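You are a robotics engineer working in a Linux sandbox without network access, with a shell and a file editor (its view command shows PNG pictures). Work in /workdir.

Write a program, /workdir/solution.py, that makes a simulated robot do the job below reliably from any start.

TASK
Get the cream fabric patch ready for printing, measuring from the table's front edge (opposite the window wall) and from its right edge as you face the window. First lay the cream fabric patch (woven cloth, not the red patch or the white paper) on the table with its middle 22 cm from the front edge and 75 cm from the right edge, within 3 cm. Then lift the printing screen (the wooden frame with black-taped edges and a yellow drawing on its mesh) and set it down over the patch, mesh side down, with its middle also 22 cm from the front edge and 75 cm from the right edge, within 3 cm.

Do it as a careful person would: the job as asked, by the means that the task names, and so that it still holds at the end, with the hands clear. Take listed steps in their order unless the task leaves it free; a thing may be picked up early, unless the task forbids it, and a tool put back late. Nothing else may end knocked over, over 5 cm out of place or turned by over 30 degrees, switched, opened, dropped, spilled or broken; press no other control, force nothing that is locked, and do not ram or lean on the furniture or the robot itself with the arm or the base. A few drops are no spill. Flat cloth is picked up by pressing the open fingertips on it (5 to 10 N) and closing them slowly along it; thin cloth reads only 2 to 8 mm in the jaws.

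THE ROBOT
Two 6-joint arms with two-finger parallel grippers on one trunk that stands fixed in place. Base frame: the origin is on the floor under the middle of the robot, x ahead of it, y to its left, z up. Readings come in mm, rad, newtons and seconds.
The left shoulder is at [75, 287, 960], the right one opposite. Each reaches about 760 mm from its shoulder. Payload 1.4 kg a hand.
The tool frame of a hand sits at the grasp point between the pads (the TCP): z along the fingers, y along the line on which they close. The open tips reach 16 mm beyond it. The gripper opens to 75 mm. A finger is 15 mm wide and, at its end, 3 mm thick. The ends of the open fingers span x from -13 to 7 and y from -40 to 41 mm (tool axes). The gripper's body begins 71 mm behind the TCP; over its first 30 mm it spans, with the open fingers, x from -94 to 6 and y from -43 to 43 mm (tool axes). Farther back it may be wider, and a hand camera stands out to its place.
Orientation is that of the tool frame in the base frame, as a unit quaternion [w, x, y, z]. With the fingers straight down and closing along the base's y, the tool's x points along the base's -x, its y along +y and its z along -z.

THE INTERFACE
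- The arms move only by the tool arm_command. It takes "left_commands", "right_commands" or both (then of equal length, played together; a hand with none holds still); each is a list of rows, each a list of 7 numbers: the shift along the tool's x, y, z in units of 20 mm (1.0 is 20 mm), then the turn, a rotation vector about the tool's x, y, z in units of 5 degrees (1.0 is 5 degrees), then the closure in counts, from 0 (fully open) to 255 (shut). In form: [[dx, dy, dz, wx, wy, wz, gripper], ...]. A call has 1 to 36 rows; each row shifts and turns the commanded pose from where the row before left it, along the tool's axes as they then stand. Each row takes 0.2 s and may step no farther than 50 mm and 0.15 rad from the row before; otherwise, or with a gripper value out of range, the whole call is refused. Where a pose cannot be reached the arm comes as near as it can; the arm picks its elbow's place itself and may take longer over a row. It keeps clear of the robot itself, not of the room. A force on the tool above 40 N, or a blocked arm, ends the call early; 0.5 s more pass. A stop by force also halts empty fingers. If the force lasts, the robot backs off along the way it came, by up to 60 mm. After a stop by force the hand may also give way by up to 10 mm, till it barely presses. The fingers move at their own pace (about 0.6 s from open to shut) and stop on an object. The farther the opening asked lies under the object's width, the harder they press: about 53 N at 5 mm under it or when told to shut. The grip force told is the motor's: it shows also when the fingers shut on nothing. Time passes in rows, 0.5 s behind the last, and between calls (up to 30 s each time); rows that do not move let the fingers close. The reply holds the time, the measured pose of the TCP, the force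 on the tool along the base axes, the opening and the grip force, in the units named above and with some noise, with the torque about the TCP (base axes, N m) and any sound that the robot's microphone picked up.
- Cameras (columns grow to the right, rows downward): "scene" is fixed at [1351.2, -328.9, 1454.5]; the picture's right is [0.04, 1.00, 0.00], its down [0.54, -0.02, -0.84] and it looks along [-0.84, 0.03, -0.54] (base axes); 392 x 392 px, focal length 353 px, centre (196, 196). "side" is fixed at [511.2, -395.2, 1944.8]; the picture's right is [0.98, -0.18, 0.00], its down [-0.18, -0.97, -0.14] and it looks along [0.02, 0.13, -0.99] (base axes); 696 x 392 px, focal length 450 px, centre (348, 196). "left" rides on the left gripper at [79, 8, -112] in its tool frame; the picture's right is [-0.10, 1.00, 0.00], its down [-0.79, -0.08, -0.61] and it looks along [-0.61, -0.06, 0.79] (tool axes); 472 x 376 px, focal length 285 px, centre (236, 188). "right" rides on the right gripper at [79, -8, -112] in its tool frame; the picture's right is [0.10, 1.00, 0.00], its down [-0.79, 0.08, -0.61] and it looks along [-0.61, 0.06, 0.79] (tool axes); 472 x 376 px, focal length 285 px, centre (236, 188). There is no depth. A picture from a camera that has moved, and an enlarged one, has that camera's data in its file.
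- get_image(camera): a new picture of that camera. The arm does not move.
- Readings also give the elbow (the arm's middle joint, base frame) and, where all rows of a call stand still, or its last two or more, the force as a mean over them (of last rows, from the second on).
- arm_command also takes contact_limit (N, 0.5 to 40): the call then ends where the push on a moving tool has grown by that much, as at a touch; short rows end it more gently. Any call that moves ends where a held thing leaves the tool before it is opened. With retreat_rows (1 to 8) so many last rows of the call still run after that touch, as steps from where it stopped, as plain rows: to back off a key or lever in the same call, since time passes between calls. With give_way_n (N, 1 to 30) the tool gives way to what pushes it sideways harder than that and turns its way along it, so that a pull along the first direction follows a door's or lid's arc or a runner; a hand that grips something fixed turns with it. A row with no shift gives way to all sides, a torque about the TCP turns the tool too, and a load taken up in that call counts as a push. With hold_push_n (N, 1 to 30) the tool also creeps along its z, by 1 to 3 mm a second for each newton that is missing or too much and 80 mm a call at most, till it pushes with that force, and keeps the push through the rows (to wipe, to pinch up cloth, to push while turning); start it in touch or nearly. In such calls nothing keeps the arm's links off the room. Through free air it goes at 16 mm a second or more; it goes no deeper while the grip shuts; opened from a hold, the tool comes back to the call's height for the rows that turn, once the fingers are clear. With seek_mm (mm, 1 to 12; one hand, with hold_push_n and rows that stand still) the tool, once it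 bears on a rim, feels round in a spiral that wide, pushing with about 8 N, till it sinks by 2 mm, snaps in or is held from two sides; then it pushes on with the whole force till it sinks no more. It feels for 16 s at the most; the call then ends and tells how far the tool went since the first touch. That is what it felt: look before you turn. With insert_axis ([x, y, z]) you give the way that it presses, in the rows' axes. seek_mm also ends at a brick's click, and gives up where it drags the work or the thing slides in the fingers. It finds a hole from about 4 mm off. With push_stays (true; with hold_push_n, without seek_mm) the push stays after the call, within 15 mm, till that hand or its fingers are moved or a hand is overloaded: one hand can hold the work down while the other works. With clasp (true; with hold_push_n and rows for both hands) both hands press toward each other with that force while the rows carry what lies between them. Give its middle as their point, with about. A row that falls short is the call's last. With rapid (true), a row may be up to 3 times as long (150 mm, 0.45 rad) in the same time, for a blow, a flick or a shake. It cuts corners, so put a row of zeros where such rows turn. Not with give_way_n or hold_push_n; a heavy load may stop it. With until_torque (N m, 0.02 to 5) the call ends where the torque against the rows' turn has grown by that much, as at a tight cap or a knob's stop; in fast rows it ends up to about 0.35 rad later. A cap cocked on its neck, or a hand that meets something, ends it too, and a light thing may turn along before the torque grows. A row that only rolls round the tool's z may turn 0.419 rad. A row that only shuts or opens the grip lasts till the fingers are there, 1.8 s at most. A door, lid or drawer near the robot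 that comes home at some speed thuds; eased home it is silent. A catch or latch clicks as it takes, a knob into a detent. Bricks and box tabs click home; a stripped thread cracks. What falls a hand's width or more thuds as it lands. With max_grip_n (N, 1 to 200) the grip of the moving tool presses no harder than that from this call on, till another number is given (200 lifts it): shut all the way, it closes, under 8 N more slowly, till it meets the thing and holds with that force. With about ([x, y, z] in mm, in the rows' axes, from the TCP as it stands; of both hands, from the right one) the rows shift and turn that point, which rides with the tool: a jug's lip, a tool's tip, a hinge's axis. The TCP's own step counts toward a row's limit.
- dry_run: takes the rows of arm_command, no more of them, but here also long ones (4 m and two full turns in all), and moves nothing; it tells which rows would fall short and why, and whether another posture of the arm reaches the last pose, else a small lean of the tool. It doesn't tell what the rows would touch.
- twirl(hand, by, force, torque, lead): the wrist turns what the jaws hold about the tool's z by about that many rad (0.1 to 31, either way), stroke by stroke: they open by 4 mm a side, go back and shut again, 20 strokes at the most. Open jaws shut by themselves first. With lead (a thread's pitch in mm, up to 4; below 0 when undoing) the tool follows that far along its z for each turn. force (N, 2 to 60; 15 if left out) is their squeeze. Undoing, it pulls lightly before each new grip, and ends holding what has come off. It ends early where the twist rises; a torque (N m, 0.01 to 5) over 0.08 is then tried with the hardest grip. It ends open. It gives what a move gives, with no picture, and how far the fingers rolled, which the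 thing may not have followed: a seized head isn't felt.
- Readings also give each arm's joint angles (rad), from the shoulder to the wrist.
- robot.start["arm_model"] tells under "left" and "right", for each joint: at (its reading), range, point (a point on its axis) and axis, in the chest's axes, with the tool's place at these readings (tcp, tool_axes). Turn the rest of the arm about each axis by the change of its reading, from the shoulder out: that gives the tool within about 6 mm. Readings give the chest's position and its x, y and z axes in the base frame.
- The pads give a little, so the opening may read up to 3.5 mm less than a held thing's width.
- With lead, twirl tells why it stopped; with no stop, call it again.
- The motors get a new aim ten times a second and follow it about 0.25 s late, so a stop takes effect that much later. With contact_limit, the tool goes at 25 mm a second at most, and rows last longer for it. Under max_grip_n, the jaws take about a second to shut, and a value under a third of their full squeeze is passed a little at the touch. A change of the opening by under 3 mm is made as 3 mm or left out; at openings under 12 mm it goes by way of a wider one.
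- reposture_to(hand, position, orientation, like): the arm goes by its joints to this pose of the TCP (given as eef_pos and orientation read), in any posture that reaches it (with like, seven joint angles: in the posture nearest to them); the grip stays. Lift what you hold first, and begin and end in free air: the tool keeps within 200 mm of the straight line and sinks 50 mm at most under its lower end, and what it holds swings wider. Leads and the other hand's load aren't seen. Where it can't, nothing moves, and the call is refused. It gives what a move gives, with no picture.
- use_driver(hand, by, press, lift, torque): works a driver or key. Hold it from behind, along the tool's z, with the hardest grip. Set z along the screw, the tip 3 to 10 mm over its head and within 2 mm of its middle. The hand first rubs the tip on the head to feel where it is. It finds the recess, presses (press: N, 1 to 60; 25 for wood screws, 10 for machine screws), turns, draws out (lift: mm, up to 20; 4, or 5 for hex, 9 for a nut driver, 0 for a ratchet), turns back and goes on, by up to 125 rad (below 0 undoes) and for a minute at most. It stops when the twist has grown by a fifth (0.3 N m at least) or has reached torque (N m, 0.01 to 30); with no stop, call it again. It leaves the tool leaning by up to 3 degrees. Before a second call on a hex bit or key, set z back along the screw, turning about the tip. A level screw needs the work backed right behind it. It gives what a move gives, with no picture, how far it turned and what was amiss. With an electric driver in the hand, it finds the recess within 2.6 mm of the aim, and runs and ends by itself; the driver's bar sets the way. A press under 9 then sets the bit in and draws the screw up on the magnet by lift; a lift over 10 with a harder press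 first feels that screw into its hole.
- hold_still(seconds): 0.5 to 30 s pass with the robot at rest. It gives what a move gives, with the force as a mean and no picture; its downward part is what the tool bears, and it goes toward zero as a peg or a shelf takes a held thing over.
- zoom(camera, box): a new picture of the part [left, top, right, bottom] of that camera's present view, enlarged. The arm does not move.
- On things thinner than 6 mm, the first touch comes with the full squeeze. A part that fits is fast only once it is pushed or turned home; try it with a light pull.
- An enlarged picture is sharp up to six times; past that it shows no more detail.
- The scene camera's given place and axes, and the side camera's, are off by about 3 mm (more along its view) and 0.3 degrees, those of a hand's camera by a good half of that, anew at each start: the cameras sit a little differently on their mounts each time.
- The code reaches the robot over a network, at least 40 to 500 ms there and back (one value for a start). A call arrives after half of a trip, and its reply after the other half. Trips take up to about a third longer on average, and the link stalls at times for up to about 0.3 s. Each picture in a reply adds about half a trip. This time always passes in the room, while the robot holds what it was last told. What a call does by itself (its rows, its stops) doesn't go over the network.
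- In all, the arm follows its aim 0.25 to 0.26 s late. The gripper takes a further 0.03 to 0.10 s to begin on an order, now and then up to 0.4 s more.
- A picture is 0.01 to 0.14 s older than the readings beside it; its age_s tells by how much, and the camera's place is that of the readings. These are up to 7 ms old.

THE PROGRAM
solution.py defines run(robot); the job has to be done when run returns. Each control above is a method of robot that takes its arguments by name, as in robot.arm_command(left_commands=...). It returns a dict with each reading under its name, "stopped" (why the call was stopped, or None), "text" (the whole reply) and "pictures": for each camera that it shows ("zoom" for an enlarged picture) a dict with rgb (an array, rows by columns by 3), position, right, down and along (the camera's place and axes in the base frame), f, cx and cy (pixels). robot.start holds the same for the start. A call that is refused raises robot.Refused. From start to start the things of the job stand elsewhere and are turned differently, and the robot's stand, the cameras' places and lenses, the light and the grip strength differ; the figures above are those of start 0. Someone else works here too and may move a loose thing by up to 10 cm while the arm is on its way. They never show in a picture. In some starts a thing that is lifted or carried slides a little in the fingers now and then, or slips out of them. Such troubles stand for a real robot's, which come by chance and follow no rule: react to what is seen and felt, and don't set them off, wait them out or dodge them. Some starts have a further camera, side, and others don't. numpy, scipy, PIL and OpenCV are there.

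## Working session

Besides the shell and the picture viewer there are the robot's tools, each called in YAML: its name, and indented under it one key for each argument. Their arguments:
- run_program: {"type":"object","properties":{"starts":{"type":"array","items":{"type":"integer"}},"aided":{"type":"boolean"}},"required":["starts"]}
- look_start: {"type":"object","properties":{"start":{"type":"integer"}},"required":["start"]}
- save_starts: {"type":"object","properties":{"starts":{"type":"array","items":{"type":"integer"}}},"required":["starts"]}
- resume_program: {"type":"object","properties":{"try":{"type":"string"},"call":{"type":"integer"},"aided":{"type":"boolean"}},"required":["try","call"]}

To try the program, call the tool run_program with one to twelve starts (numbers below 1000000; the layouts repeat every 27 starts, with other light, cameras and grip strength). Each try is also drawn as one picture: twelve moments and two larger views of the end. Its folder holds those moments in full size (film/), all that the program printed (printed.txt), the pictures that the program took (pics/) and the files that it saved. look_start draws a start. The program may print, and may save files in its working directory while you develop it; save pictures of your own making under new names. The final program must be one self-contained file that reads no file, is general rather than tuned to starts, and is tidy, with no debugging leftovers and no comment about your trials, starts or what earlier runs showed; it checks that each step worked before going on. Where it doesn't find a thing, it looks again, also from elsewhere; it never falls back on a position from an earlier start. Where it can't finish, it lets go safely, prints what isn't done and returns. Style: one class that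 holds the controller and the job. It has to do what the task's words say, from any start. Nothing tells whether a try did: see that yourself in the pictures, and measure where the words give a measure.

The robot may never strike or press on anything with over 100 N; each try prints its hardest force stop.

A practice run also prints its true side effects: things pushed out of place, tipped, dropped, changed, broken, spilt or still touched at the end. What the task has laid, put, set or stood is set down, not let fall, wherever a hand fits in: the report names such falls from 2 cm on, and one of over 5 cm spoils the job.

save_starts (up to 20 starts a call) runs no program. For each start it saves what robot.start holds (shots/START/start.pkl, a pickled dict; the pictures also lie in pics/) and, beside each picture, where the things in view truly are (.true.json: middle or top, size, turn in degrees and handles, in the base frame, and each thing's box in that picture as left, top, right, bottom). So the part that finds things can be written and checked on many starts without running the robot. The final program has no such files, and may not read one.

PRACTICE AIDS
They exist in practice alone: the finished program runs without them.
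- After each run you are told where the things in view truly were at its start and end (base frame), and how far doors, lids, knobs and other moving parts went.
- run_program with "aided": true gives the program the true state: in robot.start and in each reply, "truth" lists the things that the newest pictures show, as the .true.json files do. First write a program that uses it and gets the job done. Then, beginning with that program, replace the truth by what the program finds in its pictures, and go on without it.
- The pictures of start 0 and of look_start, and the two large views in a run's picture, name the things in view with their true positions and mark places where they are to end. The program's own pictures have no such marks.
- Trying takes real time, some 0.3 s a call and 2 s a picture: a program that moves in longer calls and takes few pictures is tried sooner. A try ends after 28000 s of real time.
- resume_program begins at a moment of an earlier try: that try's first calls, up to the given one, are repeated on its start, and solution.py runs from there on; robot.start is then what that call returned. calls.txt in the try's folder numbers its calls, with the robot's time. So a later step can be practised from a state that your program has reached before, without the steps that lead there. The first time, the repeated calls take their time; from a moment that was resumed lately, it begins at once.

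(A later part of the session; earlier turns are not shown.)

```bash
cd /workdir && cat src/a_geo.py
```

```text
"""Lay the cream patch at its place on the table and set the printing screen down over it.

Lengths are in mm and angles in degrees. A pose is a pair (position, rotation matrix) in the
base frame. The pose of a flat thing is that of the middle of its top, x along its first size.
"""
import re
from itertools import product

import cv2
import numpy as np
from scipy import ndimage
from scipy.spatial.transform import Rotation

FROM_FRONT, FROM_RIGHT = 220, 750
USUAL_TABLE_HEIGHT = 850          # only where the search begins; the pictures refine it

PATCH_SIZE = np.array([218.0, 170.0])
SCREEN_SIZE = np.array([308.0, 406.0])
SCREEN_WOOD = np.array([291.0, 394.5])   # the pale part of its top, inside the black tape
SCREEN_HEIGHT, BAR_WIDTH = 18, 30

FINGERTIP = 17                    # height of the TCP when the tips touch the table
CARRY_CLOTH = 30                  # room under the fingertips while they carry the patch
CARRY_SCREEN = 28                 # room under the carried screen
LOAD_FLEX = 3                     # how far the screen's weight bends the hand, unseen by the joints

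# Places of the screen's middle, ahead and to the left of the measured place.
OVER = (0, -6)                    # a shade to the right, clear of what lies on the left
BESIDE = (-15, -330)              # leaves room for the patch
HAND_OVER = (-30, -90)            # within reach of both hands

# Ways to grip the screen's near bar, the best first: hand, heading, tilt.
GRIPS = ([("right", 90, tilt) for tilt in (10, 15, 5, 20, 0, 25, 30, 35)]
         + [(hand, -90, tilt) for hand in ("right", "left") for tilt in (10, 20, 0, 30)])

# Ways to pinch the patch, the one that creases it least first: opening, firmness of the press.
PINCHES = [(54, 1.0), (60, 1.2), (68, 1.35)]

HANDS = ("left", "right")
OPEN, HALF_OPEN, SHUT = 75, 40, 0   # openings of the jaws
UP = np.array([0.0, 0.0, 1.0])
ON_TABLE = (30, 30, 0.01, 0.001, 0.001, 10)   # play of a lying thing: mm x3, degrees x3
IN_HAND = (10, 10, 3, 2, 3, 4)                # play of the held screen
OF_HAND = (8, 8, 8, 5, 5, 5)                  # play of a hand's read pose


# ---------------------------------------------------------------- geometry

def turn(*vector):
    return Rotation.from_rotvec(vector, degrees=True).as_matrix()


def turn_vector(rotation):
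    return Rotation.from_matrix(rotation).as_rotvec(degrees=True)


def heading_of(rotation):
    return np.degrees(np.arctan2(rotation[1, 0], rotation[0, 0]))


def hand_rotation(heading, tilt):
    """Fingers down and tilted toward the heading, closing level and across it."""
    return turn(0, 0, heading) @ turn(0, -tilt, 0) @ np.diag([-1.0, 1.0, -1.0])


def shifted(pose, shift):
    return pose[0] + shift, pose[1]


def direction(heading):
    return turn(0, 0, heading)[:, 0]


def level(vector):
    """The level unit vector that points the same way."""
    return direction(bearing(np.zeros(2), vector))


def bearing(start, end):
    return np.degrees(np.arctan2(end[1] - start[1], end[0] - start[0]))


def at_height(point, height):
    return np.array([point[0], point[1], float(height)])


def gap(a, b):
    """Distance over the table."""
    return float(np.linalg.norm((a - b)[:2]))


def corners(pose, size):
    signs = np.array([[1, 1, 0], [-1, 1, 0], [-1, -1, 0], [1, -1, 0]])
    return pose[0] + (signs * [*size, 0] / 2) @ pose[1].T


def screen_body(pose):
    top = corners(pose, SCREEN_SIZE)
    return np.vstack([top, top - SCREEN_HEIGHT * pose[1][:, 2]])


def handle(pose):
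    """The middle of the top of the screen's near bar."""
    return pose[0] - pose[1][:, 0] * (SCREEN_SIZE[0] - BAR_WIDTH) / 2


def outline_pose(outline):
    along = outline[0] - outline[1] + outline[3] - outline[2]
    return outline.mean(0), turn(0, 0, bearing(np.zeros(2), along))


def flatness(outline):
    """The share of the patch's own area that its outline covers."""
    return cv2.contourArea(outline[:, :2].astype(np.float32)) / PATCH_SIZE.prod()


def depth_inside(outline, point):
    return cv2.pointPolygonTest(outline[:, :2].astype(np.float32), point[:2].tolist(), True)


def overlap(outline_a, outline_b):
    a, b = (cv2.convexHull(o[:, :2].astype(np.float32)) for o in (outline_a, outline_b))
    return cv2.intersectConvexConvex(a, b)[0] > 0


def rectangle(size, margin):
    """Points along a rectangle's sides, short of its corners, and their outward normals."""
    points, normals = [], []
    for axis in (0, 1):
        half = size[1 - axis] / 2 - margin
        along = np.linspace(-half, half, int(half / 4) + 1)
        for normal in (np.eye(3)[axis], -np.eye(3)[axis]):
            points.append(normal * size[axis] / 2 + along[:, None] * np.eye(3)[1 - axis])
            normals.append(np.tile(normal, (len(along), 1)))
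    return np.vstack(points), np.vstack(normals)


def outline_shape(outline):
    """The patch's shape, stretched so that its corners are those of the outline."""
    pose = outline_pose(outline)
    plain = corners((np.zeros(3), np.eye(3)), PATCH_SIZE)[:, :2]
    local = ((outline - pose[0]) @ pose[1])[:, :2]
    warp = cv2.getPerspectiveTransform(plain.astype(np.float32), local.astype(np.float32))
    points = cv2.perspectiveTransform(PATCH_SHAPE[0][None, :, :2], warp)[0]
    return np.c_[points, np.zeros(len(points))], PATCH_SHAPE[1]


def cloth_depth(rotation):
    """How far under the cloth to command the fingertips for about 9 N: a stretched arm is softer."""
    return 10 + 55 * np.linalg.norm(rotation[:2, 2])


def creep(rotation):
    """How far tilted fingertips push the cloth ahead as they are pressed down on it."""
    return 20 * at_height(rotation[:, 2], 0)


def between(start, end, share):
    swing = turn_vector(start[1].T @ end[1])
    return start[0] + share * (end[0] - start[0]), start[1] @ turn(*share * swing)


def separation(a, b):
    """Distance between two poses, a degree counting as 4 mm."""
    return np.linalg.norm([*(a[0] - b[0]), *4 * turn_vector(a[1].T @ b[1])])


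def other(hand):
    return HANDS[hand == "left"]


def level_grid(xs, ys, height):
    x, y = np.meshgrid(xs, ys, indexing="ij")
    return np.stack([x, y, np.full(x.shape, float(height))], -1)


PATCH_SHAPE = rectangle(PATCH_SIZE, 8)
SCREEN_SHAPE = rectangle(SCREEN_WOOD, 42)


# ---------------------------------------------------------------- pictures

def project(view, points):
    ray = points - view["position"]
    depth = np.maximum(ray @ view["along"], 1e-3)
    return np.stack([view["cx"] + view["f"] * (ray @ view["right"]) / depth,
                     view["cy"] + view["f"] * (ray @ view["down"]) / depth], -1)


def sample(view, points, layer="pale"):
    """The picture's values at points of the room; nan where they are not seen."""
    pixel = project(view, points) - 0.5
    return ndimage.map_coordinates(view[layer], [pixel[..., 1], pixel[..., 0]],
                                   order=1, cval=np.nan)


def hidden_behind(view, bodies):
    """A copy of the view, blind where convex bodies (points, radius) stand."""
    mask = np.zeros(view["pale"].shape, np.uint8)
    angles = np.linspace(0, 2 * np.pi, 12, endpoint=False)
    circle = np.c_[np.cos(angles), np.sin(angles)]
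    for points, radius in bodies:
        depth = (points - view["position"]) @ view["along"]
        if depth.min() > 10:
            rim = project(view, points)[:, None] + (view["f"] * radius / depth)[:, None, None] * circle
            hull = cv2.convexHull(np.clip(rim.reshape(-1, 2), -5000, 5000).astype(np.int32))
            cv2.fillConvexPoly(mask, hull, 1)
    return dict(view, pale=np.where(mask, np.nan, view["pale"]))


def pixel_size(view, points, normals):
    """How many mm one pixel spans across level lines with these normals."""
    here = project(view, points)
    across = project(view, points + normals) - here
    along = project(view, points + np.cross(UP, normals)) - here
    area = np.abs(across[..., 0] * along[..., 1] - across[..., 1] * along[..., 0])
    return np.clip(np.linalg.norm(along, axis=-1) / np.maximum(area, 1e-6), 0.2, 30)


def search(views, shape, height, count):
    """The level poses at which a pale shape best matches the edges in the views."""
    cell = 5.0
    grid = level_grid(np.arange(100, 1150, cell), np.arange(-1000, 900, cell), height)
    slope, seen = np.zeros((2, *grid.shape[:2])), np.zeros(grid.shape[:2])
    for view in views:
        step = np.array(np.gradient(ndimage.gaussian_filter(sample(view, grid), 1.0, truncate=2)))
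        slope += np.nan_to_num(step / (np.hypot(*step) + 0.06))
        seen += np.isfinite(step.sum(0))
    layers = np.array([*(slope / np.maximum(seen, 1)), seen > 0], np.float32)
    points, normals = shape
    radius = int(np.linalg.norm(points, axis=1).max() / cell) + 2
    headings, scores = range(-88, 90, 4), []
    for heading in headings:
        rotation = turn(0, 0, heading)
        cells = tuple(np.round((points @ rotation.T)[:, :2] / cell + radius).astype(int).T)
        sums = []
        for layer, weights in zip(layers, [*(-normals @ rotation.T).T[:2], 1]):
            kernel = np.zeros((2 * radius + 1,) * 2, np.float32)
            np.add.at(kernel, cells, weights)
            sums.append(cv2.filter2D(layer, -1, kernel, borderType=cv2.BORDER_CONSTANT))
        scores.append(2 * (sums[0] + sums[1]) / (sums[2] + len(points)))
    best, which = np.max(scores, 0), np.argmax(scores, 0)
    found = []
    for _ in range(count):
        peak = np.unravel_index(best.argmax(), best.shape)
        found.append((float(best[peak]), (grid[peak].copy(), turn(0, 0, headings[which[peak]]))))
        best[np.linalg.norm(grid - grid[peak], axis=-1) < 50] = -1
    return found


def trace(view, points, normals, reach):
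    """Along each normal: where pale turns to dark, how strongly (nan if unseen), the pixel size."""
    size = pixel_size(view, points, normals)
    spread = np.linspace(-1, 1, 41)
    offsets = spread * np.maximum(reach, 2.5 * size)[:, None]
    width = np.maximum(size, offsets[:, 1] - offsets[:, 0])[:, None]
    along = np.cross(UP, normals)[:, None]

    def profile(offset):
        line = points[:, None] + offset[..., None] * normals[:, None]
        return np.mean([sample(view, line + side * along) for side in (-2.5, 0, 2.5)], 0)

    drop = profile(offsets - width) - profile(offsets + width)
    seen = np.isfinite(drop[:, 12:29]).all(1)
    drop = np.nan_to_num(drop)
    peak = np.arange(len(points)), (drop * (1 - 0.3 * spread ** 2)).argmax(1)
    near = np.abs(offsets - offsets[peak][:, None]) <= 1.5 * width
    weights = np.maximum(drop - 0.6 * drop[peak][:, None], 0) * near + 1e-9
    return (weights * offsets).sum(1) / weights.sum(1), np.where(seen, drop[peak], np.nan), size


def robust_solve(design, values, noise, reach, play, used=0):
    """Least squares that disregards strays and keeps used + answer within about play."""
    answer, play = np.zeros(design.shape[1]), np.asarray(play, float)
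    for soft in reach / np.array([1, 2, 4, 4, 4]):
        stray = (values - design @ answer) / np.maximum(soft, 1.5 * noise)
        weights = 1 / (2 * noise * (1 + stray ** 2)) ** 2
        answer = np.linalg.solve(design.T @ (design * weights[:, None]) + np.diag(play ** -2),
                                 design.T @ (weights * values) - used / play ** 2)
    return answer


def fit(views, shape, pose, play, pivot=None):
    """Move a pose, within its play about the pivot, till the shape lies on the seen edges.

    Returns the pose and the match: the share of the seen outline that agrees with the shape.
    """
    position, rotation = pose
    pivot = position if pivot is None else pivot
    used = np.zeros(6)
    for reach in (20, 12, 8, 6, 6):
        points, normals = position + shape[0] @ rotation.T, shape[1] @ rotation.T
        design, values, noise, seen = [], [], [], 0
        for view in views:
            offset, contrast, size = trace(view, points, normals, reach)
            ray, clear = points - view["position"], contrast > 0.1
            way = normals - np.outer((ray * normals).sum(1) / (ray @ rotation[:, 2]), rotation[:, 2])
            design.append(np.c_[way, np.radians(np.cross(points - pivot, way))][clear])
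            values.append(offset[clear])
            noise.append(np.hypot(size / 2, 1)[clear])
            seen += np.isfinite(contrast).sum()
        design, values, noise = map(np.concatenate, (design, values, noise))
        step = robust_solve(design, values, noise, reach, play, used)
        position = pivot + step[:3] + turn(*step[3:]) @ (position - pivot)
        rotation, pivot, used = turn(*step[3:]) @ rotation, pivot + step[:3], used + step
    agreeing = np.sum(np.abs(values - design @ step) < np.maximum(4, 2 * noise))
    return (position, rotation), agreeing / max(seen, 0.25 * len(points))


def traced_shape(views, shape, pose):
    """The shape with its points moved onto the real, slightly wavy outline, where that is seen."""
    points, normals = shape
    total, weight = np.zeros(len(points)), np.full(len(points), 1e-3)
    for view in views:
        offset, contrast, size = trace(view, pose[0] + points @ pose[1].T, normals @ pose[1].T, 6)
        trust = ((contrast > 0.1) & (np.abs(offset) < 7)) / (1 + size ** 2)
        total, weight = total + trust * offset, weight + trust
    return points + (total / weight)[:, None] * normals, normals


def swing_onto(view, shape, pose, pivot):
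    """The pose, turned about the pivot by the few degrees that lay the shape on the picture."""
    slope = np.array(np.gradient(ndimage.gaussian_filter(view["pale"], 3, truncate=2)))
    slope /= np.hypot(*slope) + 0.03
    view = dict(view, slope_down=slope[0], slope_right=slope[1])
    angles = np.arange(-9, 9.1, 1.5)
    vectors = np.stack(np.meshgrid(angles, angles, angles), -1).reshape(-1, 3)
    turns = Rotation.from_rotvec(vectors, degrees=True).as_matrix()
    points = pivot + np.einsum("kij,nj->kni", turns, pose[0] + shape[0] @ pose[1].T - pivot)
    along = np.einsum("kij,nj->kni", turns, np.cross(UP, shape[1] @ pose[1].T))
    along = project(view, points + along) - project(view, points)
    along /= np.linalg.norm(along, axis=-1, keepdims=True) + 1e-9
    votes = (sample(view, points, "slope_right") * along[..., 1]
             - sample(view, points, "slope_down") * along[..., 0])
    scores = 2 * np.nansum(votes, 1) / (np.isfinite(votes).sum(1) + len(shape[0]))
    best = turns[np.argmax(scores - 0.0005 * (vectors ** 2).sum(1))]
    return pivot + best @ (pose[0] - pivot), best @ pose[1]


def moved_view(view, seen, true):
    """The view from where its camera must be, if a thing seen at one pose truly has the other."""
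    rotation = true[1] @ seen[1].T
    axes = {key: rotation @ view[key] for key in ("right", "down", "along")}
    return dict(view, position=true[0] + rotation @ (view["position"] - seen[0]), **axes)


def evenly_pale(views, pose, size):
    """The share of a rectangle's seen inside that is pale, or at most in shadow."""
    inside = level_grid(*(np.linspace(-s / 2 + 15, s / 2 - 15, 16) for s in size), 0)
    values = [sample(view, pose[0] + inside @ pose[1].T) for view in views]
    values = [v[np.isfinite(v)] for v in values if np.isfinite(v).sum() > 20]
    if not values:
        return 0
    return np.mean(np.concatenate([v > np.percentile(v, 90) - 0.6 for v in values]))


def yellow_inside(views, pose):
    """Whether the middle of a frame shows a drawing that is yellower than the mesh round it."""
    spots = pose[0] + level_grid(*[np.arange(-80, 81, 4.0)] * 2, -SCREEN_HEIGHT) @ pose[1].T
    for view in views:
        rgb = view["rgb"].astype(np.float32) + 20
        yellow = sample(dict(view, yellow=1 - rgb[..., 2] / rgb[..., 1]), spots, "yellow")
        yellow = yellow[np.isfinite(sample(view, spots))]
        if len(yellow) > 100 and np.percentile(yellow, 97) - np.median(yellow) > 0.04:
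            return True
    return False


def cloth_corners(views, pose):
    """The corners of the patch, each side fitted by itself, and the share of the outline that fits."""
    points, normals = PATCH_SHAPE
    lines, agreeing, seen = [], 0, 0
    for normal in np.array([[1.0, 0, 0], [0, 1, 0], [-1, 0, 0], [0, -1, 0]]):
        side, tangent = points[normals @ normal > 0.5], np.cross(UP, normal)
        design, line = np.c_[np.ones(len(side)), side @ tangent], np.zeros(2)
        outward = np.tile(pose[1] @ normal, (len(side), 1))
        for reach in (30, 15, 8):
            here = pose[0] + (side + np.outer(design @ line, normal)) @ pose[1].T
            offset, contrast, size = np.hstack([trace(view, here, outward, reach) for view in views])
            clear, rows = contrast > 0.1, np.tile(design, (len(views), 1))
            step = robust_solve(rows[clear], offset[clear], np.hypot(size / 2, 1)[clear],
                                reach, (20, 0.2), line)
            line += step
        agreeing += np.sum(clear & (np.abs(offset - rows @ step) < np.maximum(6, size)))
        seen += np.isfinite(contrast).sum()
        lines.append([*(normal - line[1] * tangent)[:2], side[0] @ normal + line[0]])
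    pairs = np.stack([lines, np.roll(lines, -1, 0)], 1)
    meeting = np.linalg.solve(pairs[..., :2], pairs[..., 2:])[..., 0]
    return pose[0] + meeting @ pose[1][:, :2].T, agreeing / max(seen, 1)


def rumpled_cloth(views, around):
    """A rectangle like the pale spot near a point, of its area, and the deepest notch in its rim.

    None unless the spot is wholly seen.
    """
    cell = 4.0
    span = np.arange(-260, 261, cell)
    grid = level_grid(around[0] + span, around[1] + span, around[2])
    paleness = np.full(grid.shape[:2], np.nan)
    for layer in (sample(view, grid) for view in views):
        if np.isfinite(layer).mean() > 0.2:
            table, cloth = np.nanpercentile(layer, (30, 97))
            # Cloth is pale from every side, glare only from some.
            paleness = np.fmin(paleness, (layer - table) / max(cloth - table, 0.3))
    mask = ndimage.binary_fill_holes(ndimage.binary_closing(paleness > 0.5))
    labels, count = ndimage.label(ndimage.binary_opening(mask, np.ones((3, 3)), iterations=4))
    spots = [labels == label for label in range(1, count + 1)]
    spots = [spot for spot in spots if 0.25 < spot.sum() * cell ** 2 / PATCH_SIZE.prod() < 1.15]
    if not spots:
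        return None
    spot = min(spots, key=lambda spot: gap(grid[spot].mean(0), around))
    rim = ndimage.binary_dilation(spot, iterations=3) & ~spot
    if np.isnan(paleness[rim]).mean() > 0.15 or gap(grid[spot].mean(0), around) > 170:
        return None
    _, size, heading = cv2.minAreaRect(grid[spot][:, :2].astype(np.float32))
    if size[0] < size[1]:
        size, heading = size[::-1], heading - 90
    size = np.array(size) * cell * np.sqrt(spot.sum() / np.prod(size))
    hull = cv2.convexHull(grid[spot][:, :2].astype(np.float32))[:, 0]
    notch = max(grid[spot & ~ndimage.binary_erosion(spot)], key=lambda p: depth_inside(hull, p))
    return corners((grid[spot].mean(0), turn(0, 0, heading)), size), notch


def first_edge(view, origin, heading, span, depth):
    """Distance to the first long straight edge across a heading, and the heading square to it."""
    normal, tangent, _ = turn(0, 0, heading).T
    distances, pieces = np.arange(0, depth, 2.0), np.arange(*span, 32.0)
    grid = (origin + distances[:, None, None, None] * normal
            + (pieces[:, None] + np.arange(-14, 15, 4))[..., None] * tangent)
    size = np.clip(pixel_size(view, grid[:, :, 4:5], normal), 1.5, 10)[..., None]
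    rises = np.diff([sample(view, grid + k * size * normal).mean(-1)
                     for k in (-3.6, -1.2, 1.2, 3.6)], axis=0)
    steps = rises[1] - (rises[0] + rises[2]) / 2
    slants = np.arange(-2, 2.1, 0.25)
    rows = (distances[:, None] - np.tan(np.radians(slants))[:, None, None] * pieces) / 2
    lines = ndimage.map_coordinates(steps * (steps * rises[1] > 0),
                                    np.broadcast_arrays(rows, np.arange(len(pieces))),
                                    order=0, cval=np.nan)
    lines = np.sqrt(np.maximum(lines[..., 1:] * lines[..., :-1], 0))   # neighbours must agree
    quality = np.nansum(lines ** 2 / (lines ** 2 + 0.05 ** 2), -1) / (np.isfinite(lines).sum(-1) + 2)
    hits = np.flatnonzero(quality.max(0) > 0.45)
    if not len(hits):
        return None
    strength = (np.nansum(np.sqrt(lines), -1) * (quality > 0.45))[:, :hits[0] + 10]
    slant, distance = np.unravel_index(strength.argmax(), strength.shape)
    return distances[distance], heading + slants[slant]


def agreed_edge(views, *where):
    """The edge on which most views agree, and how many do. Lines on the floor lie farther out."""
    edges = np.array([edge for edge in (first_edge(view, *where) for view in views) if edge])
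    if not len(edges):
        return None, 0
    edges = edges[np.argsort(edges[:, 0])]
    alike = np.abs(edges[:, :1] - edges[:, 0]) < 18
    group = edges[alike[alike.sum(1).argmax()]]
    return np.median(group, 0), len(group)
```

```bash
cd /workdir && cat src/b_ctl.py
```

```text
class PrintingJob:
    """Controller of the two arms, and the job that they do."""

    def __init__(self, robot):
        self.robot = robot
        self.readings = dict(robot.start)
        self.lenses = {name: picture for name, picture in robot.start["pictures"].items()
                       if name not in HANDS}
        self.arms = {hand: self.arm_model(hand) for hand in HANDS}
        self.command = {hand: self.reading(hand) for hand in HANDS}
        self.opening = {hand: OPEN for hand in HANDS}
        self.errors = {hand: (np.zeros(3), np.eye(3)) for hand in HANDS}   # of the read poses
        self.alignment = {}                               # fixed camera: (seen pose, true pose)
        self.table = USUAL_TABLE_HEIGHT
        self.goal = self.patch = self.outline = self.notch = self.screen = None
        self.patch_laid = False
        self.pinches_left, self.spreads_left = list(PINCHES), 4

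    # ------------------------------------------------------------ kinematics

    def arm_model(self, hand):
        model = {key: np.array(value, float)
                 for key, value in self.readings["arm_model"][hand].items()
                 if key in ("at", "range", "point", "axis", "tcp", "tool_axes")}
        chest = np.array(self.readings["chest position"])
        real = np.linalg.norm(model["axis"], axis=1) > 0
        axes = model["axis"][real]
        return {"real": real, "at": model["at"][real], "range": model["range"][real] + [0.06, -0.06],
                "points": model["point"][real] + chest,
                "axes": axes / np.linalg.norm(axes, axis=1, keepdims=True),
                "tcp": model["tcp"] + chest, "tool": model["tool_axes"].T}

    def shoulder(self, hand):
        return self.arms[hand]["points"][0]

    def chain(self, hand, angles):
        """The tool's pose at these joint angles, and the joints' points and axes."""
        arm = self.arms[hand]
        turns = Rotation.from_rotvec(arm["axes"] * (angles - arm["at"])[:, None]).as_matrix()
        rotation, shift, points, axes = np.eye(3), np.zeros(3), [], []
        for point, axis, joint in zip(arm["points"], arm["axes"], turns):
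            points.append(rotation @ point + shift)
            axes.append(rotation @ axis)
            rotation, shift = rotation @ joint, rotation @ (point - joint @ point) + shift
        tool = rotation @ arm["tcp"] + shift, rotation @ arm["tool"]
        return tool, np.array(points), np.array(axes)

    def reaches(self, hand, *poses, spare):
        """Whether the hand gets to all these poses with mm to spare; a straight arm moves jerkily."""
        arm = self.arms[hand]
        angles = arm["at"]
        for position, rotation in (self.as_read(hand, pose) for pose in poses):
            position = position + spare * level(position - self.shoulder(hand))
            for _ in range(25):
                tool, points, axes = self.chain(hand, angles)
                error = np.r_[position - tool[0], 3.5 * turn_vector(rotation @ tool[1].T)]
                if np.linalg.norm(error) < 1:
                    break
                jacobian = np.vstack([np.cross(axes, tool[0] - points).T, 200 * axes.T])
                step = jacobian.T @ np.linalg.solve(jacobian @ jacobian.T + 25 * np.eye(6), error)
                angles = np.clip(angles + step * min(1, 0.4 / np.abs(step).max()), *arm["range"].T)
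            else:
                return False
        return True

    def reading(self, hand):
        w, x, y, z = self.readings[hand + "_orientation"]
        return (np.array(self.readings[hand + "_eef_pos"], float),
                Rotation.from_quat([x, y, z, w]).as_matrix())

    def arm_swing(self, hand, position):
        return turn(0, 0, bearing(self.shoulder(hand), position))

    def skew(self, hand, position):
        """The turn from the read hand to the true one; it swings round with the arm."""
        swing = self.arm_swing(hand, position)
        return swing @ self.errors[hand][1] @ swing.T

    def as_true(self, hand, pose):
        return pose[0] + self.errors[hand][0], self.skew(hand, pose[0]) @ pose[1]

    def as_read(self, hand, pose):
        position = pose[0] - self.errors[hand][0]
        return position, self.skew(hand, position).T @ pose[1]

    def pose(self, hand):
        return self.as_true(hand, self.reading(hand))

    def aim(self, hand):
        return self.as_true(hand, self.command[hand])

    def width(self, hand):
        return self.readings[hand + "_grip_width"]

    # ------------------------------------------------------------ motion

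    def send(self, hand, steps):
        """Play steps (a pose as read and an opening); False if they were stopped or fell short."""
        for first in range(0, len(steps), 36):
            poses, rows = [self.command[hand]], []
            for (position, rotation), opening in steps[first:first + 36]:
                start, facing = poses[-1]
                rows.append([*facing.T @ (position - start) / 20,
                             *turn_vector(facing.T @ rotation) / 5, 255 * (1 - opening / OPEN)])
                poses.append((position, rotation))
            reply = self.robot.arm_command(**{hand + "_commands": np.array(rows, float).tolist()})
            self.readings.update(reply)
            if reply["stopped"]:
                self.command[hand] = self.reading(hand)
                return False
            short = re.search(r"out of reach.*?row (\d+).*?short by ([\d.]+) mm and ([\d.]+) rad",
                              reply["text"])
            if short:   # the call has ended in that row, and the next starts from as far as it got
                end, start = poses[int(short[1])], poses[int(short[1]) - 1]
                missing = np.hypot(float(short[2]), 4 * np.degrees(float(short[3])))
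                self.command[hand] = between(end, start, missing / max(separation(start, end), missing, 1))
                return False
            self.command[hand] = poses[-1]
        return True

    def move(self, hand, *poses, step=30):
        """Command the hand along straight lines through the poses, step mm a row."""
        path = [self.command[hand]]
        for end in (self.as_read(hand, pose) for pose in poses):
            shares = np.linspace(0, 1, int(separation(path[-1], end) / step) + 2)[1:]
            path += [between(path[-1], end, share) for share in shares]
        return self.send(hand, [(pose, self.opening[hand]) for pose in path[1:]])

    def settle(self, hand, pose, step):
        """Move to a pose, making up for the present sag of the soft joints."""
        (position, rotation), aim = self.pose(hand), self.aim(hand)
        return self.move(hand, (aim[0] + pose[0] - position, pose[1] @ rotation.T @ aim[1]), step=step)

    def grip(self, hand, opening, rows):
        """Open or close the jaws evenly over so many rows, going on where a call is cut short."""
        self.opening[hand] = opening
        for _ in range(4):
            stages = np.linspace(np.clip(self.width(hand), SHUT, OPEN), opening, rows + 1)
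            if self.send(hand, [(self.command[hand], stage) for stage in [*stages[1:], opening]]):
                return

    def rise(self, hand):
        """Lift the fingertips off whatever lies on the table, and draw them back along the fingers."""
        for inward in (0, 8, 12, 12):   # an arm at full stretch has to come in as it rises
            position, rotation = self.pose(hand)
            if position[2] > self.table + 55:
                return
            position = position + 18 * UP + inward * level(self.shoulder(hand) - position)
            back = rotation[:, 2] * (self.table + 85 - position[2]) / rotation[2, 2]
            self.move(hand, (position, rotation), (position + back, rotation), step=10)
        raise RuntimeError(f"the {hand} hand does not come off the table")

    def travel(self, hand, pose):
        """Take the empty hand to a pose well above the things on the table, if need be by its joints."""
        self.rise(hand)
        self.opening[hand] = OPEN
        if self.move(hand, pose) and separation(self.pose(hand), pose) < 20:
            return
        position, rotation = self.as_read(hand, pose)
        x, y, z, w = Rotation.from_matrix(rotation).as_quat().tolist()
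        try:
            reply = self.robot.reposture_to(hand=hand, position=position.tolist(), orientation=[w, x, y, z],
                                            like=self.readings[hand + "_joint angles"])
        except self.robot.Refused:
            self.command[hand] = self.reading(hand)
            return
        self.readings.update(reply)
        self.command[hand] = self.reading(hand) if reply["stopped"] else (position, rotation)

    def rest(self, hand):
        """Draw the hand back, clear of the work and of the other arm."""
        place = at_height(self.shoulder(hand) + [190, 0, 0], self.table + 160)
        if gap(self.pose(hand)[0], place) > 30:
            self.travel(hand, (place, hand_rotation(0, 10)))

    def press(self, hand, pose, depth):
        """Lower the fingertips till the table holds them depth mm above their command.

        Returns the pose at the height at which they came to rest.
        """
        # Tilted fingers creep forward as the wrist gives, so the command is drawn back.
        place, height = pose[0] - 1.1 * depth * pose[1][:, 2], pose[0][2]
        for _ in range(4):
            self.move(hand, (at_height(place, height - depth), pose[1]), step=5)
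            height = self.pose(hand)[0][2]
            if abs(height - self.aim(hand)[0][2] - depth) < 4:
                break
        return at_height(pose[0], height), pose[1]

    def drag(self, hand, shift):
        """Draw the pressing fingertips over the table, keeping up their pressure."""
        start, (aim, rotation) = self.pose(hand)[0], self.aim(hand)
        for share in np.linspace(0, 1, int(np.linalg.norm(shift) / 70) + 2)[1:]:
            height = self.pose(hand)[0][2] - (start[2] - aim[2])
            if not self.move(hand, (at_height(aim + share * shift, height), rotation), step=6):
                return
        lag = at_height(start + shift - self.pose(hand)[0], 0)
        self.move(hand, shifted(self.aim(hand), lag.clip(-20, 20)), step=6)

    # ------------------------------------------------------------ seeing

    def own_bodies(self, camera):
        """Convex pieces of the robot that may stand in a camera's view."""
        bodies = []
        for hand in HANDS:
            position, rotation = self.pose(hand)
            finger = np.array([[-13, 0, 16], [7, 2, 16], [-50, 0, -55], [18, 0, -55],
                               [-50, 12, -55], [18, 18, -55]]) + [0, self.width(hand) / 2, 0]
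            for side in (1, -1):
                bodies.append((position + finger * [1, side, 1] @ rotation.T, 3 if camera == hand else 10))
            if camera != hand:
                angles = np.array(self.readings[hand + "_joint angles"])[self.arms[hand]["real"]]
                joints = self.chain(hand, angles)[1]
                palm = np.array([[x, y, -80] for x in (-80, 0) for y in (-35, 35)])
                bodies.append((np.vstack([position + palm @ rotation.T, joints[-1]]), 35))
                bodies.append((position + np.array([[0, 0, -100], [85, 0, -115]]) @ rotation.T, 30))
                bodies += [(joints[i:i + 2], 62) for i in range(len(joints) - 1)]
        return bodies

    def view(self, camera, picture=None):
        """A picture with its layer of paleness, placed as well as known, blind where the robot shows."""
        picture = picture or self.robot.get_image(camera=camera)["pictures"][camera]
        rgb = picture["rgb"].astype(np.float32)
        view = dict(picture, name=camera, pale=np.log(np.minimum(rgb[..., 1], rgb.mean(-1)) + 20))
        if camera in HANDS:
            view["pale"][int(0.72 * len(rgb)):] = np.nan   # the gripper's own body
            view = moved_view(view, self.reading(camera), self.pose(camera))
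        elif camera in self.alignment:
            view = moved_view(view, *self.alignment[camera])
        return hidden_behind(view, self.own_bodies(camera))

    def room_views(self):
        return [self.view(camera) for camera in self.lenses]

    def close_views(self, pose, size):
        """Enlarged views of a level rectangle, from the fixed cameras that have it in sight."""
        views = []
        for camera, lens in self.lenses.items():
            pixels, limit = project(lens, corners(pose, size)), lens["rgb"].shape[1::-1]
            low, high = (np.clip(p, 0, limit) for p in (pixels.min(0) - 8, pixels.max(0) + 8))
            if min(high - low) > 20:
                reply = self.robot.zoom(camera=camera, box=[int(v) for v in (*low, *high)])
                views.append(self.view(camera, reply["pictures"]["zoom"]))
        return views

    def look_toward(self, hand, point, tilt):
        """Hold the hand's camera over the table so that it sees this point."""
        shoulder = self.shoulder(hand)
        heading = bearing(shoulder, point)
        distance = np.clip(gap(point, shoulder) - 150 - 3.5 * tilt, 170, 300 + 3 * tilt)
        place = at_height(shoulder + distance * direction(heading), self.table + 160 + 3 * tilt)
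        self.travel(hand, (place, hand_rotation(heading, tilt)))

    def looks(self, last, size):
        """Sets of views in which to seek a thing, from the quickest look to the most laborious."""
        if last is None:
            yield [self.view(camera, picture) for camera, picture in self.lenses.items()]
        else:
            yield self.close_views(last, size + 240)
        for hand in HANDS:
            self.rest(hand)
        views = self.room_views()
        yield views
        if last is not None:
            hand = min(HANDS, key=lambda hand: gap(self.shoulder(hand), last[0]))
            self.look_toward(hand, last[0], 20)
            yield views + [self.view(hand)]
            self.rest(hand)
        for heading, hand in product((0, -35, 35), HANDS):
            self.look_toward(hand, self.shoulder(hand) + 550 * direction(heading), 25)
            view, tcp = self.view(hand), self.pose(hand)[0]
            for roll, pitch in [(0, 0), (3, 3), (-3, 3), (3, -3), (-3, -3)]:   # the hand may be askew
                yield [moved_view(view, (tcp, np.eye(3)), (tcp, turn(roll, pitch, 0)))]
            self.rest(hand)

    def calibrate(self, hand, shape, pose):
        """Learn how the hand's read pose is off, from a thing of known pose in its camera.

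        Returns a list with the rightly placed view, or an empty one if the thing is not made out.
        """
        reading = self.reading(hand)
        view, tcp = moved_view(self.view(hand), self.pose(hand), reading), reading[0]
        seen, match = fit([view], shape, swing_onto(view, shape, pose, tcp), OF_HAND, tcp)
        skew, swing = pose[1] @ seen[1].T, self.arm_swing(hand, tcp)
        offset = pose[0] + skew @ (tcp - seen[0]) - tcp
        if match < 0.6 or np.linalg.norm(offset) > 30 or np.linalg.norm(turn_vector(skew)) > 13:
            return []
        self.errors[hand] = offset, swing.T @ skew @ swing
        return [moved_view(view, seen, pose)]

    # ------------------------------------------------------------ finding

    def screen_in(self, views):
        """The pose of the pale frame with a yellow drawing in it, or None."""
        for score, pose in search(views, SCREEN_SHAPE, self.table + SCREEN_HEIGHT, 2):
            pose, match = fit(views, SCREEN_SHAPE, pose, (30, 30, 6, 1, 1, 10))
            if score > 0.45 and match > 0.5 and yellow_inside(views, pose):
                return pose[0], turn(0, 0, heading_of(pose[1]))
        return None

    def find_screen(self):
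        """Update the pose of the lying screen; returns the views that show it."""
        for views in self.looks(self.screen, SCREEN_SIZE):
            pose = self.screen_in(views)
            if pose:
                self.screen = pose
                return views
        raise RuntimeError("the printing screen is not to be seen")

    def without_screen(self, views):
        return [hidden_behind(view, [(screen_body(self.screen), 6)]) for view in views]

    def patch_in(self, views):
        """The outline of the pale rectangle that best passes for the patch (or None), and its match."""
        views = self.without_screen(views)
        best, found = 0.2, (None, 0)
        for score, pose in search(views, PATCH_SHAPE, self.table + 1, 5):
            outline, match = cloth_corners(views, pose)
            pose = outline_pose(outline)
            if self.patch is None:
                likely = min(gap(pose[0], self.shoulder(hand)) for hand in HANDS) < 760
            else:
                likely = gap(pose[0], self.patch[0]) < 220
            score *= match * evenly_pale(views, pose, PATCH_SIZE * 0.9) ** 3
            if likely and score > best and 0.8 < flatness(outline) < 1.12:
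                best, found = score, (outline, match)
        return found

    def find_patch(self):
        """Update the pose and the outline of the patch; returns the views that show it."""
        for views in self.looks(self.patch, PATCH_SIZE):
            (outline, match), notch = self.patch_in(views), None
            if self.patch is not None and (match < 0.75 or flatness(outline) < 0.9):
                # It may lie in folds. That takes more than one view to tell from glare.
                spot = len(views) > 1 and rumpled_cloth(self.without_screen(views), self.patch[0])
                outline, notch = spot or (outline if match > 0.6 else None, None)
            if outline is not None:
                self.patch, self.outline, self.notch = outline_pose(outline), outline, notch
                return views
        raise RuntimeError("the cream patch is not to be seen")

    def patch_moved(self):
        """Whether a quick look shows the patch elsewhere than it was."""
        views = self.close_views(self.patch, PATCH_SIZE + 240)
        pose, match = fit(self.without_screen(views), outline_shape(self.outline), self.patch, ON_TABLE)
        if match > 0.6:
            return gap(pose[0], self.patch[0]) > 20
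        outline, match = self.patch_in(views)
        return match > 0.7 and gap(outline.mean(0), self.patch[0]) > 20

    def align_cameras(self):
        """Take the table's height from the screen's size, and make the fixed cameras agree on it."""
        poses, weights = {}, []
        for view in self.close_views(self.screen, SCREEN_SIZE + 40):
            pose, match = fit([view], SCREEN_SHAPE, self.screen, (30, 30, 40, 0.001, 0.001, 10))
            if match > 0.7:
                ray = view["position"] - pose[0]
                poses[view["name"]] = pose
                weights.append((ray[2] / (ray @ ray)) ** 2)
        if poses:
            middle = np.average([pose[0] for pose in poses.values()], 0, weights)
            self.alignment = {name: (pose, (middle, pose[1])) for name, pose in poses.items()}
            self.screen, self.table = (middle, self.screen[1]), middle[2] - SCREEN_HEIGHT

    def measure_goal(self):
        """Find the table's front and right edges, and from them the place."""
        views = []
        for aside in (130, 260, 0):
            fixed = self.find_screen()
            self.find_patch()
            self.look_toward("left", self.patch[0], 0)
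            fresh = self.calibrate("left", PATCH_SHAPE, self.patch)
            self.look_toward("right", self.screen[0] - [0, aside, 0], 25)
            fresh += self.calibrate("right", traced_shape(fixed, SCREEN_SHAPE, self.screen), self.screen)
            things = [(screen_body(self.screen), 10), (self.outline, 10)]
            views = [view for view in views if view["name"] in HANDS]
            views += [hidden_behind(view, things) for view in fresh + self.room_views()]
            both = np.array([self.screen[0], self.patch[0]])
            origin = np.array([both[:, 0].min(), both[:, 1].mean(), self.table])
            half = np.ptp(both[:, 1]) / 2 + 350
            front, front_votes = agreed_edge(views, origin, 180, (-half, half), 450)
            if not front_votes:
                continue
            outward, rightward, _ = turn(0, 0, front[1]).T
            origin = origin + (front[0] - FROM_FRONT) * outward
            origin = origin + rightward * ((both - origin) @ rightward).max()
            right, right_votes = agreed_edge(views, origin, front[1] + 90, (-200, 500), 700)
            if right_votes:
                self.goal = origin + (right[0] - FROM_RIGHT) * rightward, turn(0, 0, front[1] - 180)
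                if min(front_votes, right_votes) > 1:
                    return
        if self.goal is None:
            raise RuntimeError("the table's front and right edges are not to be seen")
```

```bash
cd /workdir && cat src/c_job.py
```

```text
    # ------------------------------------------------------------ the patch

    def reaches_cloth(self, hand, rotation, *places):
        poses = [(place + (FINGERTIP + 20) * UP, rotation) for place in places]
        return (max(gap(place, self.shoulder(hand)) for place in places) < 680
                and self.reaches(hand, *poses, spare=20))

    def plan_shift(self, shift, leads, backs):
        """Hand, rotation, offset from the patch's middle, and the most of the shift within reach.

        The fingertips lead the middle by the first of the leads that will do, and are set
        back toward the shoulder by the first of the backs.
        """
        shares, tilts = np.arange(1, 0.25, -0.1), range(15, 36, 5)
        for share, lead, back, tilt, hand in product(shares, leads, backs, tilts, HANDS):
            shoulder = self.shoulder(hand)
            ends = self.patch[0] + lead * level(shift) + np.outer([0, share], shift)
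            heading = bearing(shoulder, max(ends, key=lambda end: gap(end, shoulder)))
            rotation, ends = hand_rotation(heading, tilt), ends - back * direction(heading)
            tips = ends[0] + np.outer([-35, 35], rotation[:, 1])
            if (min(depth_inside(self.outline, tip) for tip in tips) > (5 if lead else 12)
                    and self.reaches_cloth(hand, rotation, *ends)):
                return hand, rotation, ends[0] - self.patch[0], share * shift
        return None

    def plan_spread(self):
        """Hand, rotation and offset that put the fingertips astride the fold from middle to notch."""
        fold = bearing(self.patch[0], self.notch)
        length = max(gap(self.patch[0], self.notch) - 28, 0)
        for share, swing, tilt, hand in product((1, 0.5, 0), (1, 0.8, 0.6), range(15, 36, 5), HANDS):
            offset = share * length * direction(fold)
            heading = bearing(self.shoulder(hand), self.patch[0] + offset)
            rotation = hand_rotation(heading + swing * ((fold - heading + 90) % 180 - 90), tilt)
            if self.reaches_cloth(hand, rotation, self.patch[0] + offset):
                return hand, rotation, offset
        return None

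    def press_on_patch(self, hand, rotation, offset, opening, firmness=1):
        """Set both fingertips level on the patch; returns their pose, or None if it has been moved."""
        self.rest(other(hand))
        planned = self.patch[0]
        back = level(planned - self.shoulder(hand))
        hover = at_height(planned + offset / 2 - 120 * back, self.table + 150)
        self.travel(hand, (hover, rotation))
        views = self.find_patch()
        if gap(self.patch[0], planned) > 20:
            return None
        if gap(self.pose(hand)[0], hover) > 30:   # the search has taken the hand away
            self.travel(hand, (hover, rotation))
        if flatness(self.outline) > 0.9:
            shape = traced_shape(views, outline_shape(self.outline), self.patch)
            self.calibrate(hand, shape, self.patch)
        pose = self.patch[0] + offset + FINGERTIP * UP, rotation
        self.opening[hand] = opening
        self.move(hand, shifted(pose, 25 * UP), step=20)
        if self.patch_moved() or gap(self.pose(hand)[0], pose[0]) > 30:
            self.draw_back(hand)
            return None
        return self.press(hand, pose, firmness * cloth_depth(rotation))

    def draw_back(self, hand):
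        """Lift the open fingers off the table and take them out of the cameras' way."""
        self.rise(hand)
        position, rotation = self.pose(hand)
        back = level(position - self.shoulder(hand))
        self.travel(hand, (at_height(position - 110 * back, self.table + 150), rotation))

    def carry_patch(self, hand, rotation, offset, shift):
        """Pinch the patch up near its leading edge, so that it trails flat, and lay it down again."""
        pose = self.press_on_patch(hand, rotation, offset, *self.pinches_left[0])
        if pose is None:
            return
        self.pinches_left.pop(0)
        self.grip(hand, SHUT, rows=7)
        if self.holds_cloth(hand):
            lifted = shifted(pose, CARRY_CLOTH * UP)
            if self.move(hand, lifted, step=5) and self.holds_cloth(hand):
                self.pinches_left.clear()
                self.move(hand, shifted(lifted, shift - 1.5 * creep(rotation)), step=8)
                pose = at_height(self.aim(hand)[0], pose[0][2]), rotation
            self.press(hand, pose, cloth_depth(rotation))
        self.grip(hand, OPEN, rows=8)   # while they press, the tips pull their fold out again
        self.draw_back(hand)
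        self.patch = at_height(pose[0] - offset, self.patch[0][2]), self.patch[1]

    def holds_cloth(self, hand):
        return self.width(hand) > 0.8

    def spread_patch(self, hand, rotation, offset):
        """Press the fingertips down on either side of a fold and open them."""
        self.spreads_left -= 1
        if self.press_on_patch(hand, rotation, offset, HALF_OPEN, 1.25):
            self.grip(hand, OPEN, rows=8)
            self.draw_back(hand)

    def slide_patch(self, hand, rotation, offset, shift):
        """Draw the lying patch along under both fingertips."""
        if self.press_on_patch(hand, rotation, offset, OPEN):
            self.drag(hand, shift - creep(rotation))
            self.draw_back(hand)
            self.patch = shifted(self.patch, 0.8 * shift)

    def advance_patch(self, tolerance):
        """Look at the patch; unless it lies flat at the place, do the next thing to get it there."""
        self.find_patch()
        shift = at_height(self.goal[0] - self.patch[0], 0)
        miss = np.linalg.norm(shift)
        folded = self.notch is not None and flatness(self.outline) < 0.9
        self.patch_laid = False
        if folded and self.spreads_left and (plan := self.plan_spread()):
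            self.spread_patch(*plan)
        elif miss < tolerance:
            self.patch_laid = True
        elif self.pinches_left and miss > 60 and (plan := self.plan_shift(shift, (50, 40), (0, 15))):
            self.carry_patch(*plan)
        elif plan := self.plan_shift(shift, (0,), (0, 20, 40, 60, 80)):
            self.slide_patch(*plan)
        else:
            raise RuntimeError("the patch lies out of reach")

    # ------------------------------------------------------------ the screen

    def screen_place(self, offset):
        return shifted(self.goal, self.goal[1] @ [*offset, SCREEN_HEIGHT])

    def covers_place(self):
        return overlap(corners(self.screen, SCREEN_SIZE), corners(self.goal, PATCH_SIZE))

    def grasp_pose(self, screen, grip):
        """The hand on the near bar, with one finger inside the frame and the tips on the table."""
        _, heading, tilt = grip
        return (handle(screen) + (FINGERTIP - SCREEN_HEIGHT) * UP,
                hand_rotation(heading_of(screen[1]) + heading, tilt))

    def grips_at(self, screen, spare):
        """The grips that reach the screen here, also with the command that leads the sagging hand."""
        def fits(grip):
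            position, rotation = self.grasp_pose(screen, grip)
            raised = position + (CARRY_SCREEN + 5) * UP, rotation
            lead = raised[0] + [15, 0, 20], turn(0, -6, 0) @ rotation
            return self.reaches(grip[0], raised, lead, spare=spare)
        return [grip for grip in GRIPS if fits(grip)]

    def plan_screen(self, target):
        """A grip and where to carry the screen with it: if need be, only to where another takes over."""
        stops = [target, self.screen_place(BESIDE)] + self.patch_laid * [self.screen_place(HAND_OVER)]
        for spare in (20, 10):
            here, there = self.grips_at(self.screen, spare), self.grips_at(target, spare)
            for stop in stops if here and there else []:
                between = self.grips_at(stop, spare)
                if set(between) & set(there) and set(between) & set(here):
                    return next(grip for grip in here if grip in between), stop
        return None

    def plan_hook(self):
        """Hand, its pose just inside the near bar, and how far to draw the screen from there."""
        ahead, across, _ = self.screen[1].T
        pull = min(130, (self.screen[0] - self.screen_place(BESIDE)[0]) @ ahead + 20)
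        for aside, tilt, hand in product((0, 40, 80, 115), (25, 30, 35, 40), HANDS):
            nearest = np.clip((self.shoulder(hand) - self.screen[0]) @ across, -aside, aside)
            place = handle(self.screen) + 48 * ahead + nearest * across
            pose = at_height(place, self.table + FINGERTIP), hand_rotation(heading_of(self.screen[1]), tilt)
            if pull > 30 and self.reaches(hand, shifted(pose, 10 * UP), spare=50 - tilt):
                # Drawn off its middle the screen turns, so it is drawn less far.
                return hand, pose, -min(pull, 130 - 0.7 * aside) * ahead
        raise RuntimeError("the screen lies out of reach")

    def draw_screen_near(self, hand, pose, shift):
        """Hook the fingertips behind the near bar and draw the screen within reach of a grip."""
        self.rest(other(hand))
        above, fingers = shifted(pose, 10 * UP), pose[1][:, 2]
        self.travel(hand, shifted(above, -130 * fingers))
        self.move(hand, shifted(above, -45 * fingers), step=15)
        if not self.screen_moved():
            self.patch_laid &= not self.covers_place()   # a patch under it may be drawn along
            self.move(hand, above, step=8)
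            self.press(hand, pose, 0.6 * cloth_depth(pose[1]))
            self.drag(hand, shift)
            self.screen = shifted(self.screen, 0.8 * shift)
        self.draw_back(hand)

    def screen_moved(self):
        """Whether a quick look shows the screen elsewhere than it was."""
        before = self.screen
        self.screen = self.screen_in(self.close_views(before, SCREEN_SIZE + 240)) or before
        return gap(self.screen[0], before[0]) > 15

    def take_screen(self, grip):
        """Grip the near bar; False if the screen has been moved or the jaws miss it."""
        hand = grip[0]
        self.rest(other(hand))
        position, rotation = self.grasp_pose(self.screen, grip)
        if np.linalg.norm(turn_vector(rotation @ self.pose(hand)[1].T)) > 140:
            self.rest(hand)   # the wrist cannot roll the short way round
        self.travel(hand, (position + 100 * UP - 70 * level(position - self.shoulder(hand)), rotation))
        self.move(hand, (position + 45 * UP, rotation), step=15)
        if self.screen_moved() or gap(self.pose(hand)[0], position) > 30:
            return False
        position, rotation = self.grasp_pose(self.screen, grip)
        seen, match = fit([self.view(hand)], SCREEN_SHAPE, self.screen, (10, 5, 5, 2, 2, 4),
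                          self.pose(hand)[0])
        if match > 0.5:
            across = self.screen[1][:, 0]
            position = position + across * np.clip((handle(seen) - handle(self.screen)) @ across, -15, 15)
            rotation = turn(0, 0, heading_of(seen[1]) - heading_of(self.screen[1])) @ rotation
        touch = self.press(hand, (position, rotation), 14)
        self.move(hand, shifted(touch, -4 * UP), step=6)
        self.grip(hand, SHUT, rows=4)
        if not self.holds_bar(hand):
            return False
        for _ in range(2):   # let the bar set the hand straight
            self.move(hand, self.pose(hand), step=5)
        return True

    def holds_bar(self, hand):
        return abs(self.width(hand) - BAR_WIDTH) < 6

    def release(self, hand):
        if self.opening[hand] != OPEN:
            self.grip(hand, OPEN, rows=3)
        self.rise(hand)

    def hand_for(self, hand, screen):
        """The hand's pose that gives the held screen this pose."""
        (position, rotation), swing = self.pose(hand), screen[1] @ self.screen[1].T
        return screen[0] + swing @ (position - self.screen[0]), swing @ rotation

    def guide_screen(self, hand, screen, step):
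        """Move the held screen to a pose; False if it leaves the fingers."""
        before = self.pose(hand)
        self.settle(hand, self.hand_for(hand, screen), step)
        after = self.pose(hand)
        swing = after[1] @ before[1].T
        self.screen = after[0] + swing @ (self.screen[0] - before[0]), swing @ self.screen[1]
        return self.holds_bar(hand)

    def watch_screen(self, play):
        """Correct the pose of the held screen by the fixed cameras."""
        views = self.close_views(self.screen, SCREEN_SIZE + 80)
        pose, match = fit(views, SCREEN_SHAPE, self.screen, play, handle(self.screen))
        if match > 0.5:
            self.screen = pose

    def lift_screen(self, hand):
        """Lift the gripped screen level; False if it slips out, as in the next two steps."""
        start, bar = self.screen, handle(self.screen)
        flex = turn(*LOAD_FLEX * start[1][:, 1])
        self.screen = bar + flex @ (start[0] - bar), flex @ start[1]
        return all(self.guide_screen(hand, shifted(start, share * CARRY_SCREEN * UP), 5)
                   for share in (0.6, 1, 1))

    def carry_screen(self, hand, stop):
        """Carry it first back to the stop's depth, so that it passes in front of the things behind."""
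        ahead, start = self.goal[1][:, 0], at_height(self.screen[0], stop[0][2])
        corner = start + ahead * min(0, (stop[0] - start) @ ahead)
        for place in np.linspace(corner, stop[0], int(gap(corner, stop[0]) / 150) + 2):
            self.watch_screen(IN_HAND)
            # It tends to sink on the way, so it is left a little high.
            height = np.clip(self.screen[0][2] - place[2], CARRY_SCREEN, CARRY_SCREEN + 7)
            if not self.guide_screen(hand, (place + height * UP, stop[1]), 10):
                return False
        return True

    def lower_screen(self, hand, stop):
        for heights in [(CARRY_SCREEN, 17), (4,)]:
            self.watch_screen(IN_HAND)
            if not all(self.guide_screen(hand, shifted(stop, height * UP), 4) for height in heights):
                return False
        # As the table takes the weight the joints spring back, so the command gives up its lead.
        position, rotation = self.hand_for(hand, stop)
        self.move(hand, (position - 4 * UP, turn(*LOAD_FLEX * stop[1][:, 1]) @ rotation), step=3)
        self.screen = shifted(stop, at_height(self.pose(hand)[0] - position, 0))
        self.watch_screen(ON_TABLE)
        return self.holds_bar(hand)

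    def advance_screen(self, target):
        """Do the next thing to get the screen to the target."""
        plan = self.plan_screen(target)
        if not plan:
            self.draw_screen_near(*self.plan_hook())
            return
        grip, stop = plan
        hand = grip[0]
        patch_in_sight = self.patch_laid and not self.covers_place()
        if self.take_screen(grip) and not (patch_in_sight and self.patch_moved()):
            self.watch_screen(ON_TABLE)
            for _ in range(2):
                held = (self.lift_screen(hand) and self.carry_screen(hand, stop)
                        and self.lower_screen(hand, stop))
                if not held or gap(self.screen[0], stop[0]) < 12:
                    break
        self.release(hand)

    # ------------------------------------------------------------ the job

    def work(self):
        """Look, do the next thing that is due, and look again, till the screen lies over the patch."""
        self.find_screen()
        self.align_cameras()
        self.measure_goal()
        target = self.screen_place(OVER)
        patch_moves = screen_moves = 0
        while max(patch_moves, screen_moves) < 12:
            self.find_screen()
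            if not self.covers_place():
                self.advance_patch(22 if self.patch_laid else min(10 + 1.5 * patch_moves, 22))
                if not self.patch_laid:
                    patch_moves += 1
                    continue
            if self.patch_laid and gap(self.screen[0], target[0]) < min(12 + screen_moves, 18):
                for hand in HANDS:
                    self.rest(hand)
                if not self.screen_moved():
                    return
            else:
                self.advance_screen(target if self.patch_laid else self.screen_place(BESIDE))
            screen_moves += 1
        raise RuntimeError("repeated attempts have not helped")

    def give_up(self, trouble):
        """Say what is not done, set down what is held and draw the hands back."""
        undone = "the screen does not lie over the patch"
        if not self.patch_laid:
            undone = "the patch is not laid at its place, and " + undone
        print(f"Not finished ({trouble}): {undone}.")
        for hand in HANDS:
            try:
                position, rotation = self.pose(hand)
                if self.opening[hand] == SHUT:
                    self.press(hand, (at_height(position, self.table + FINGERTIP), rotation), 8)
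                self.release(hand)
                self.rest(hand)
            except (self.robot.Refused, RuntimeError) as hindrance:
                print(f"The {hand} hand could not be drawn back: {hindrance}")


def run(robot):
    job = PrintingJob(robot)
    try:
        job.work()
    except Exception as trouble:
        job.give_up(trouble)
```

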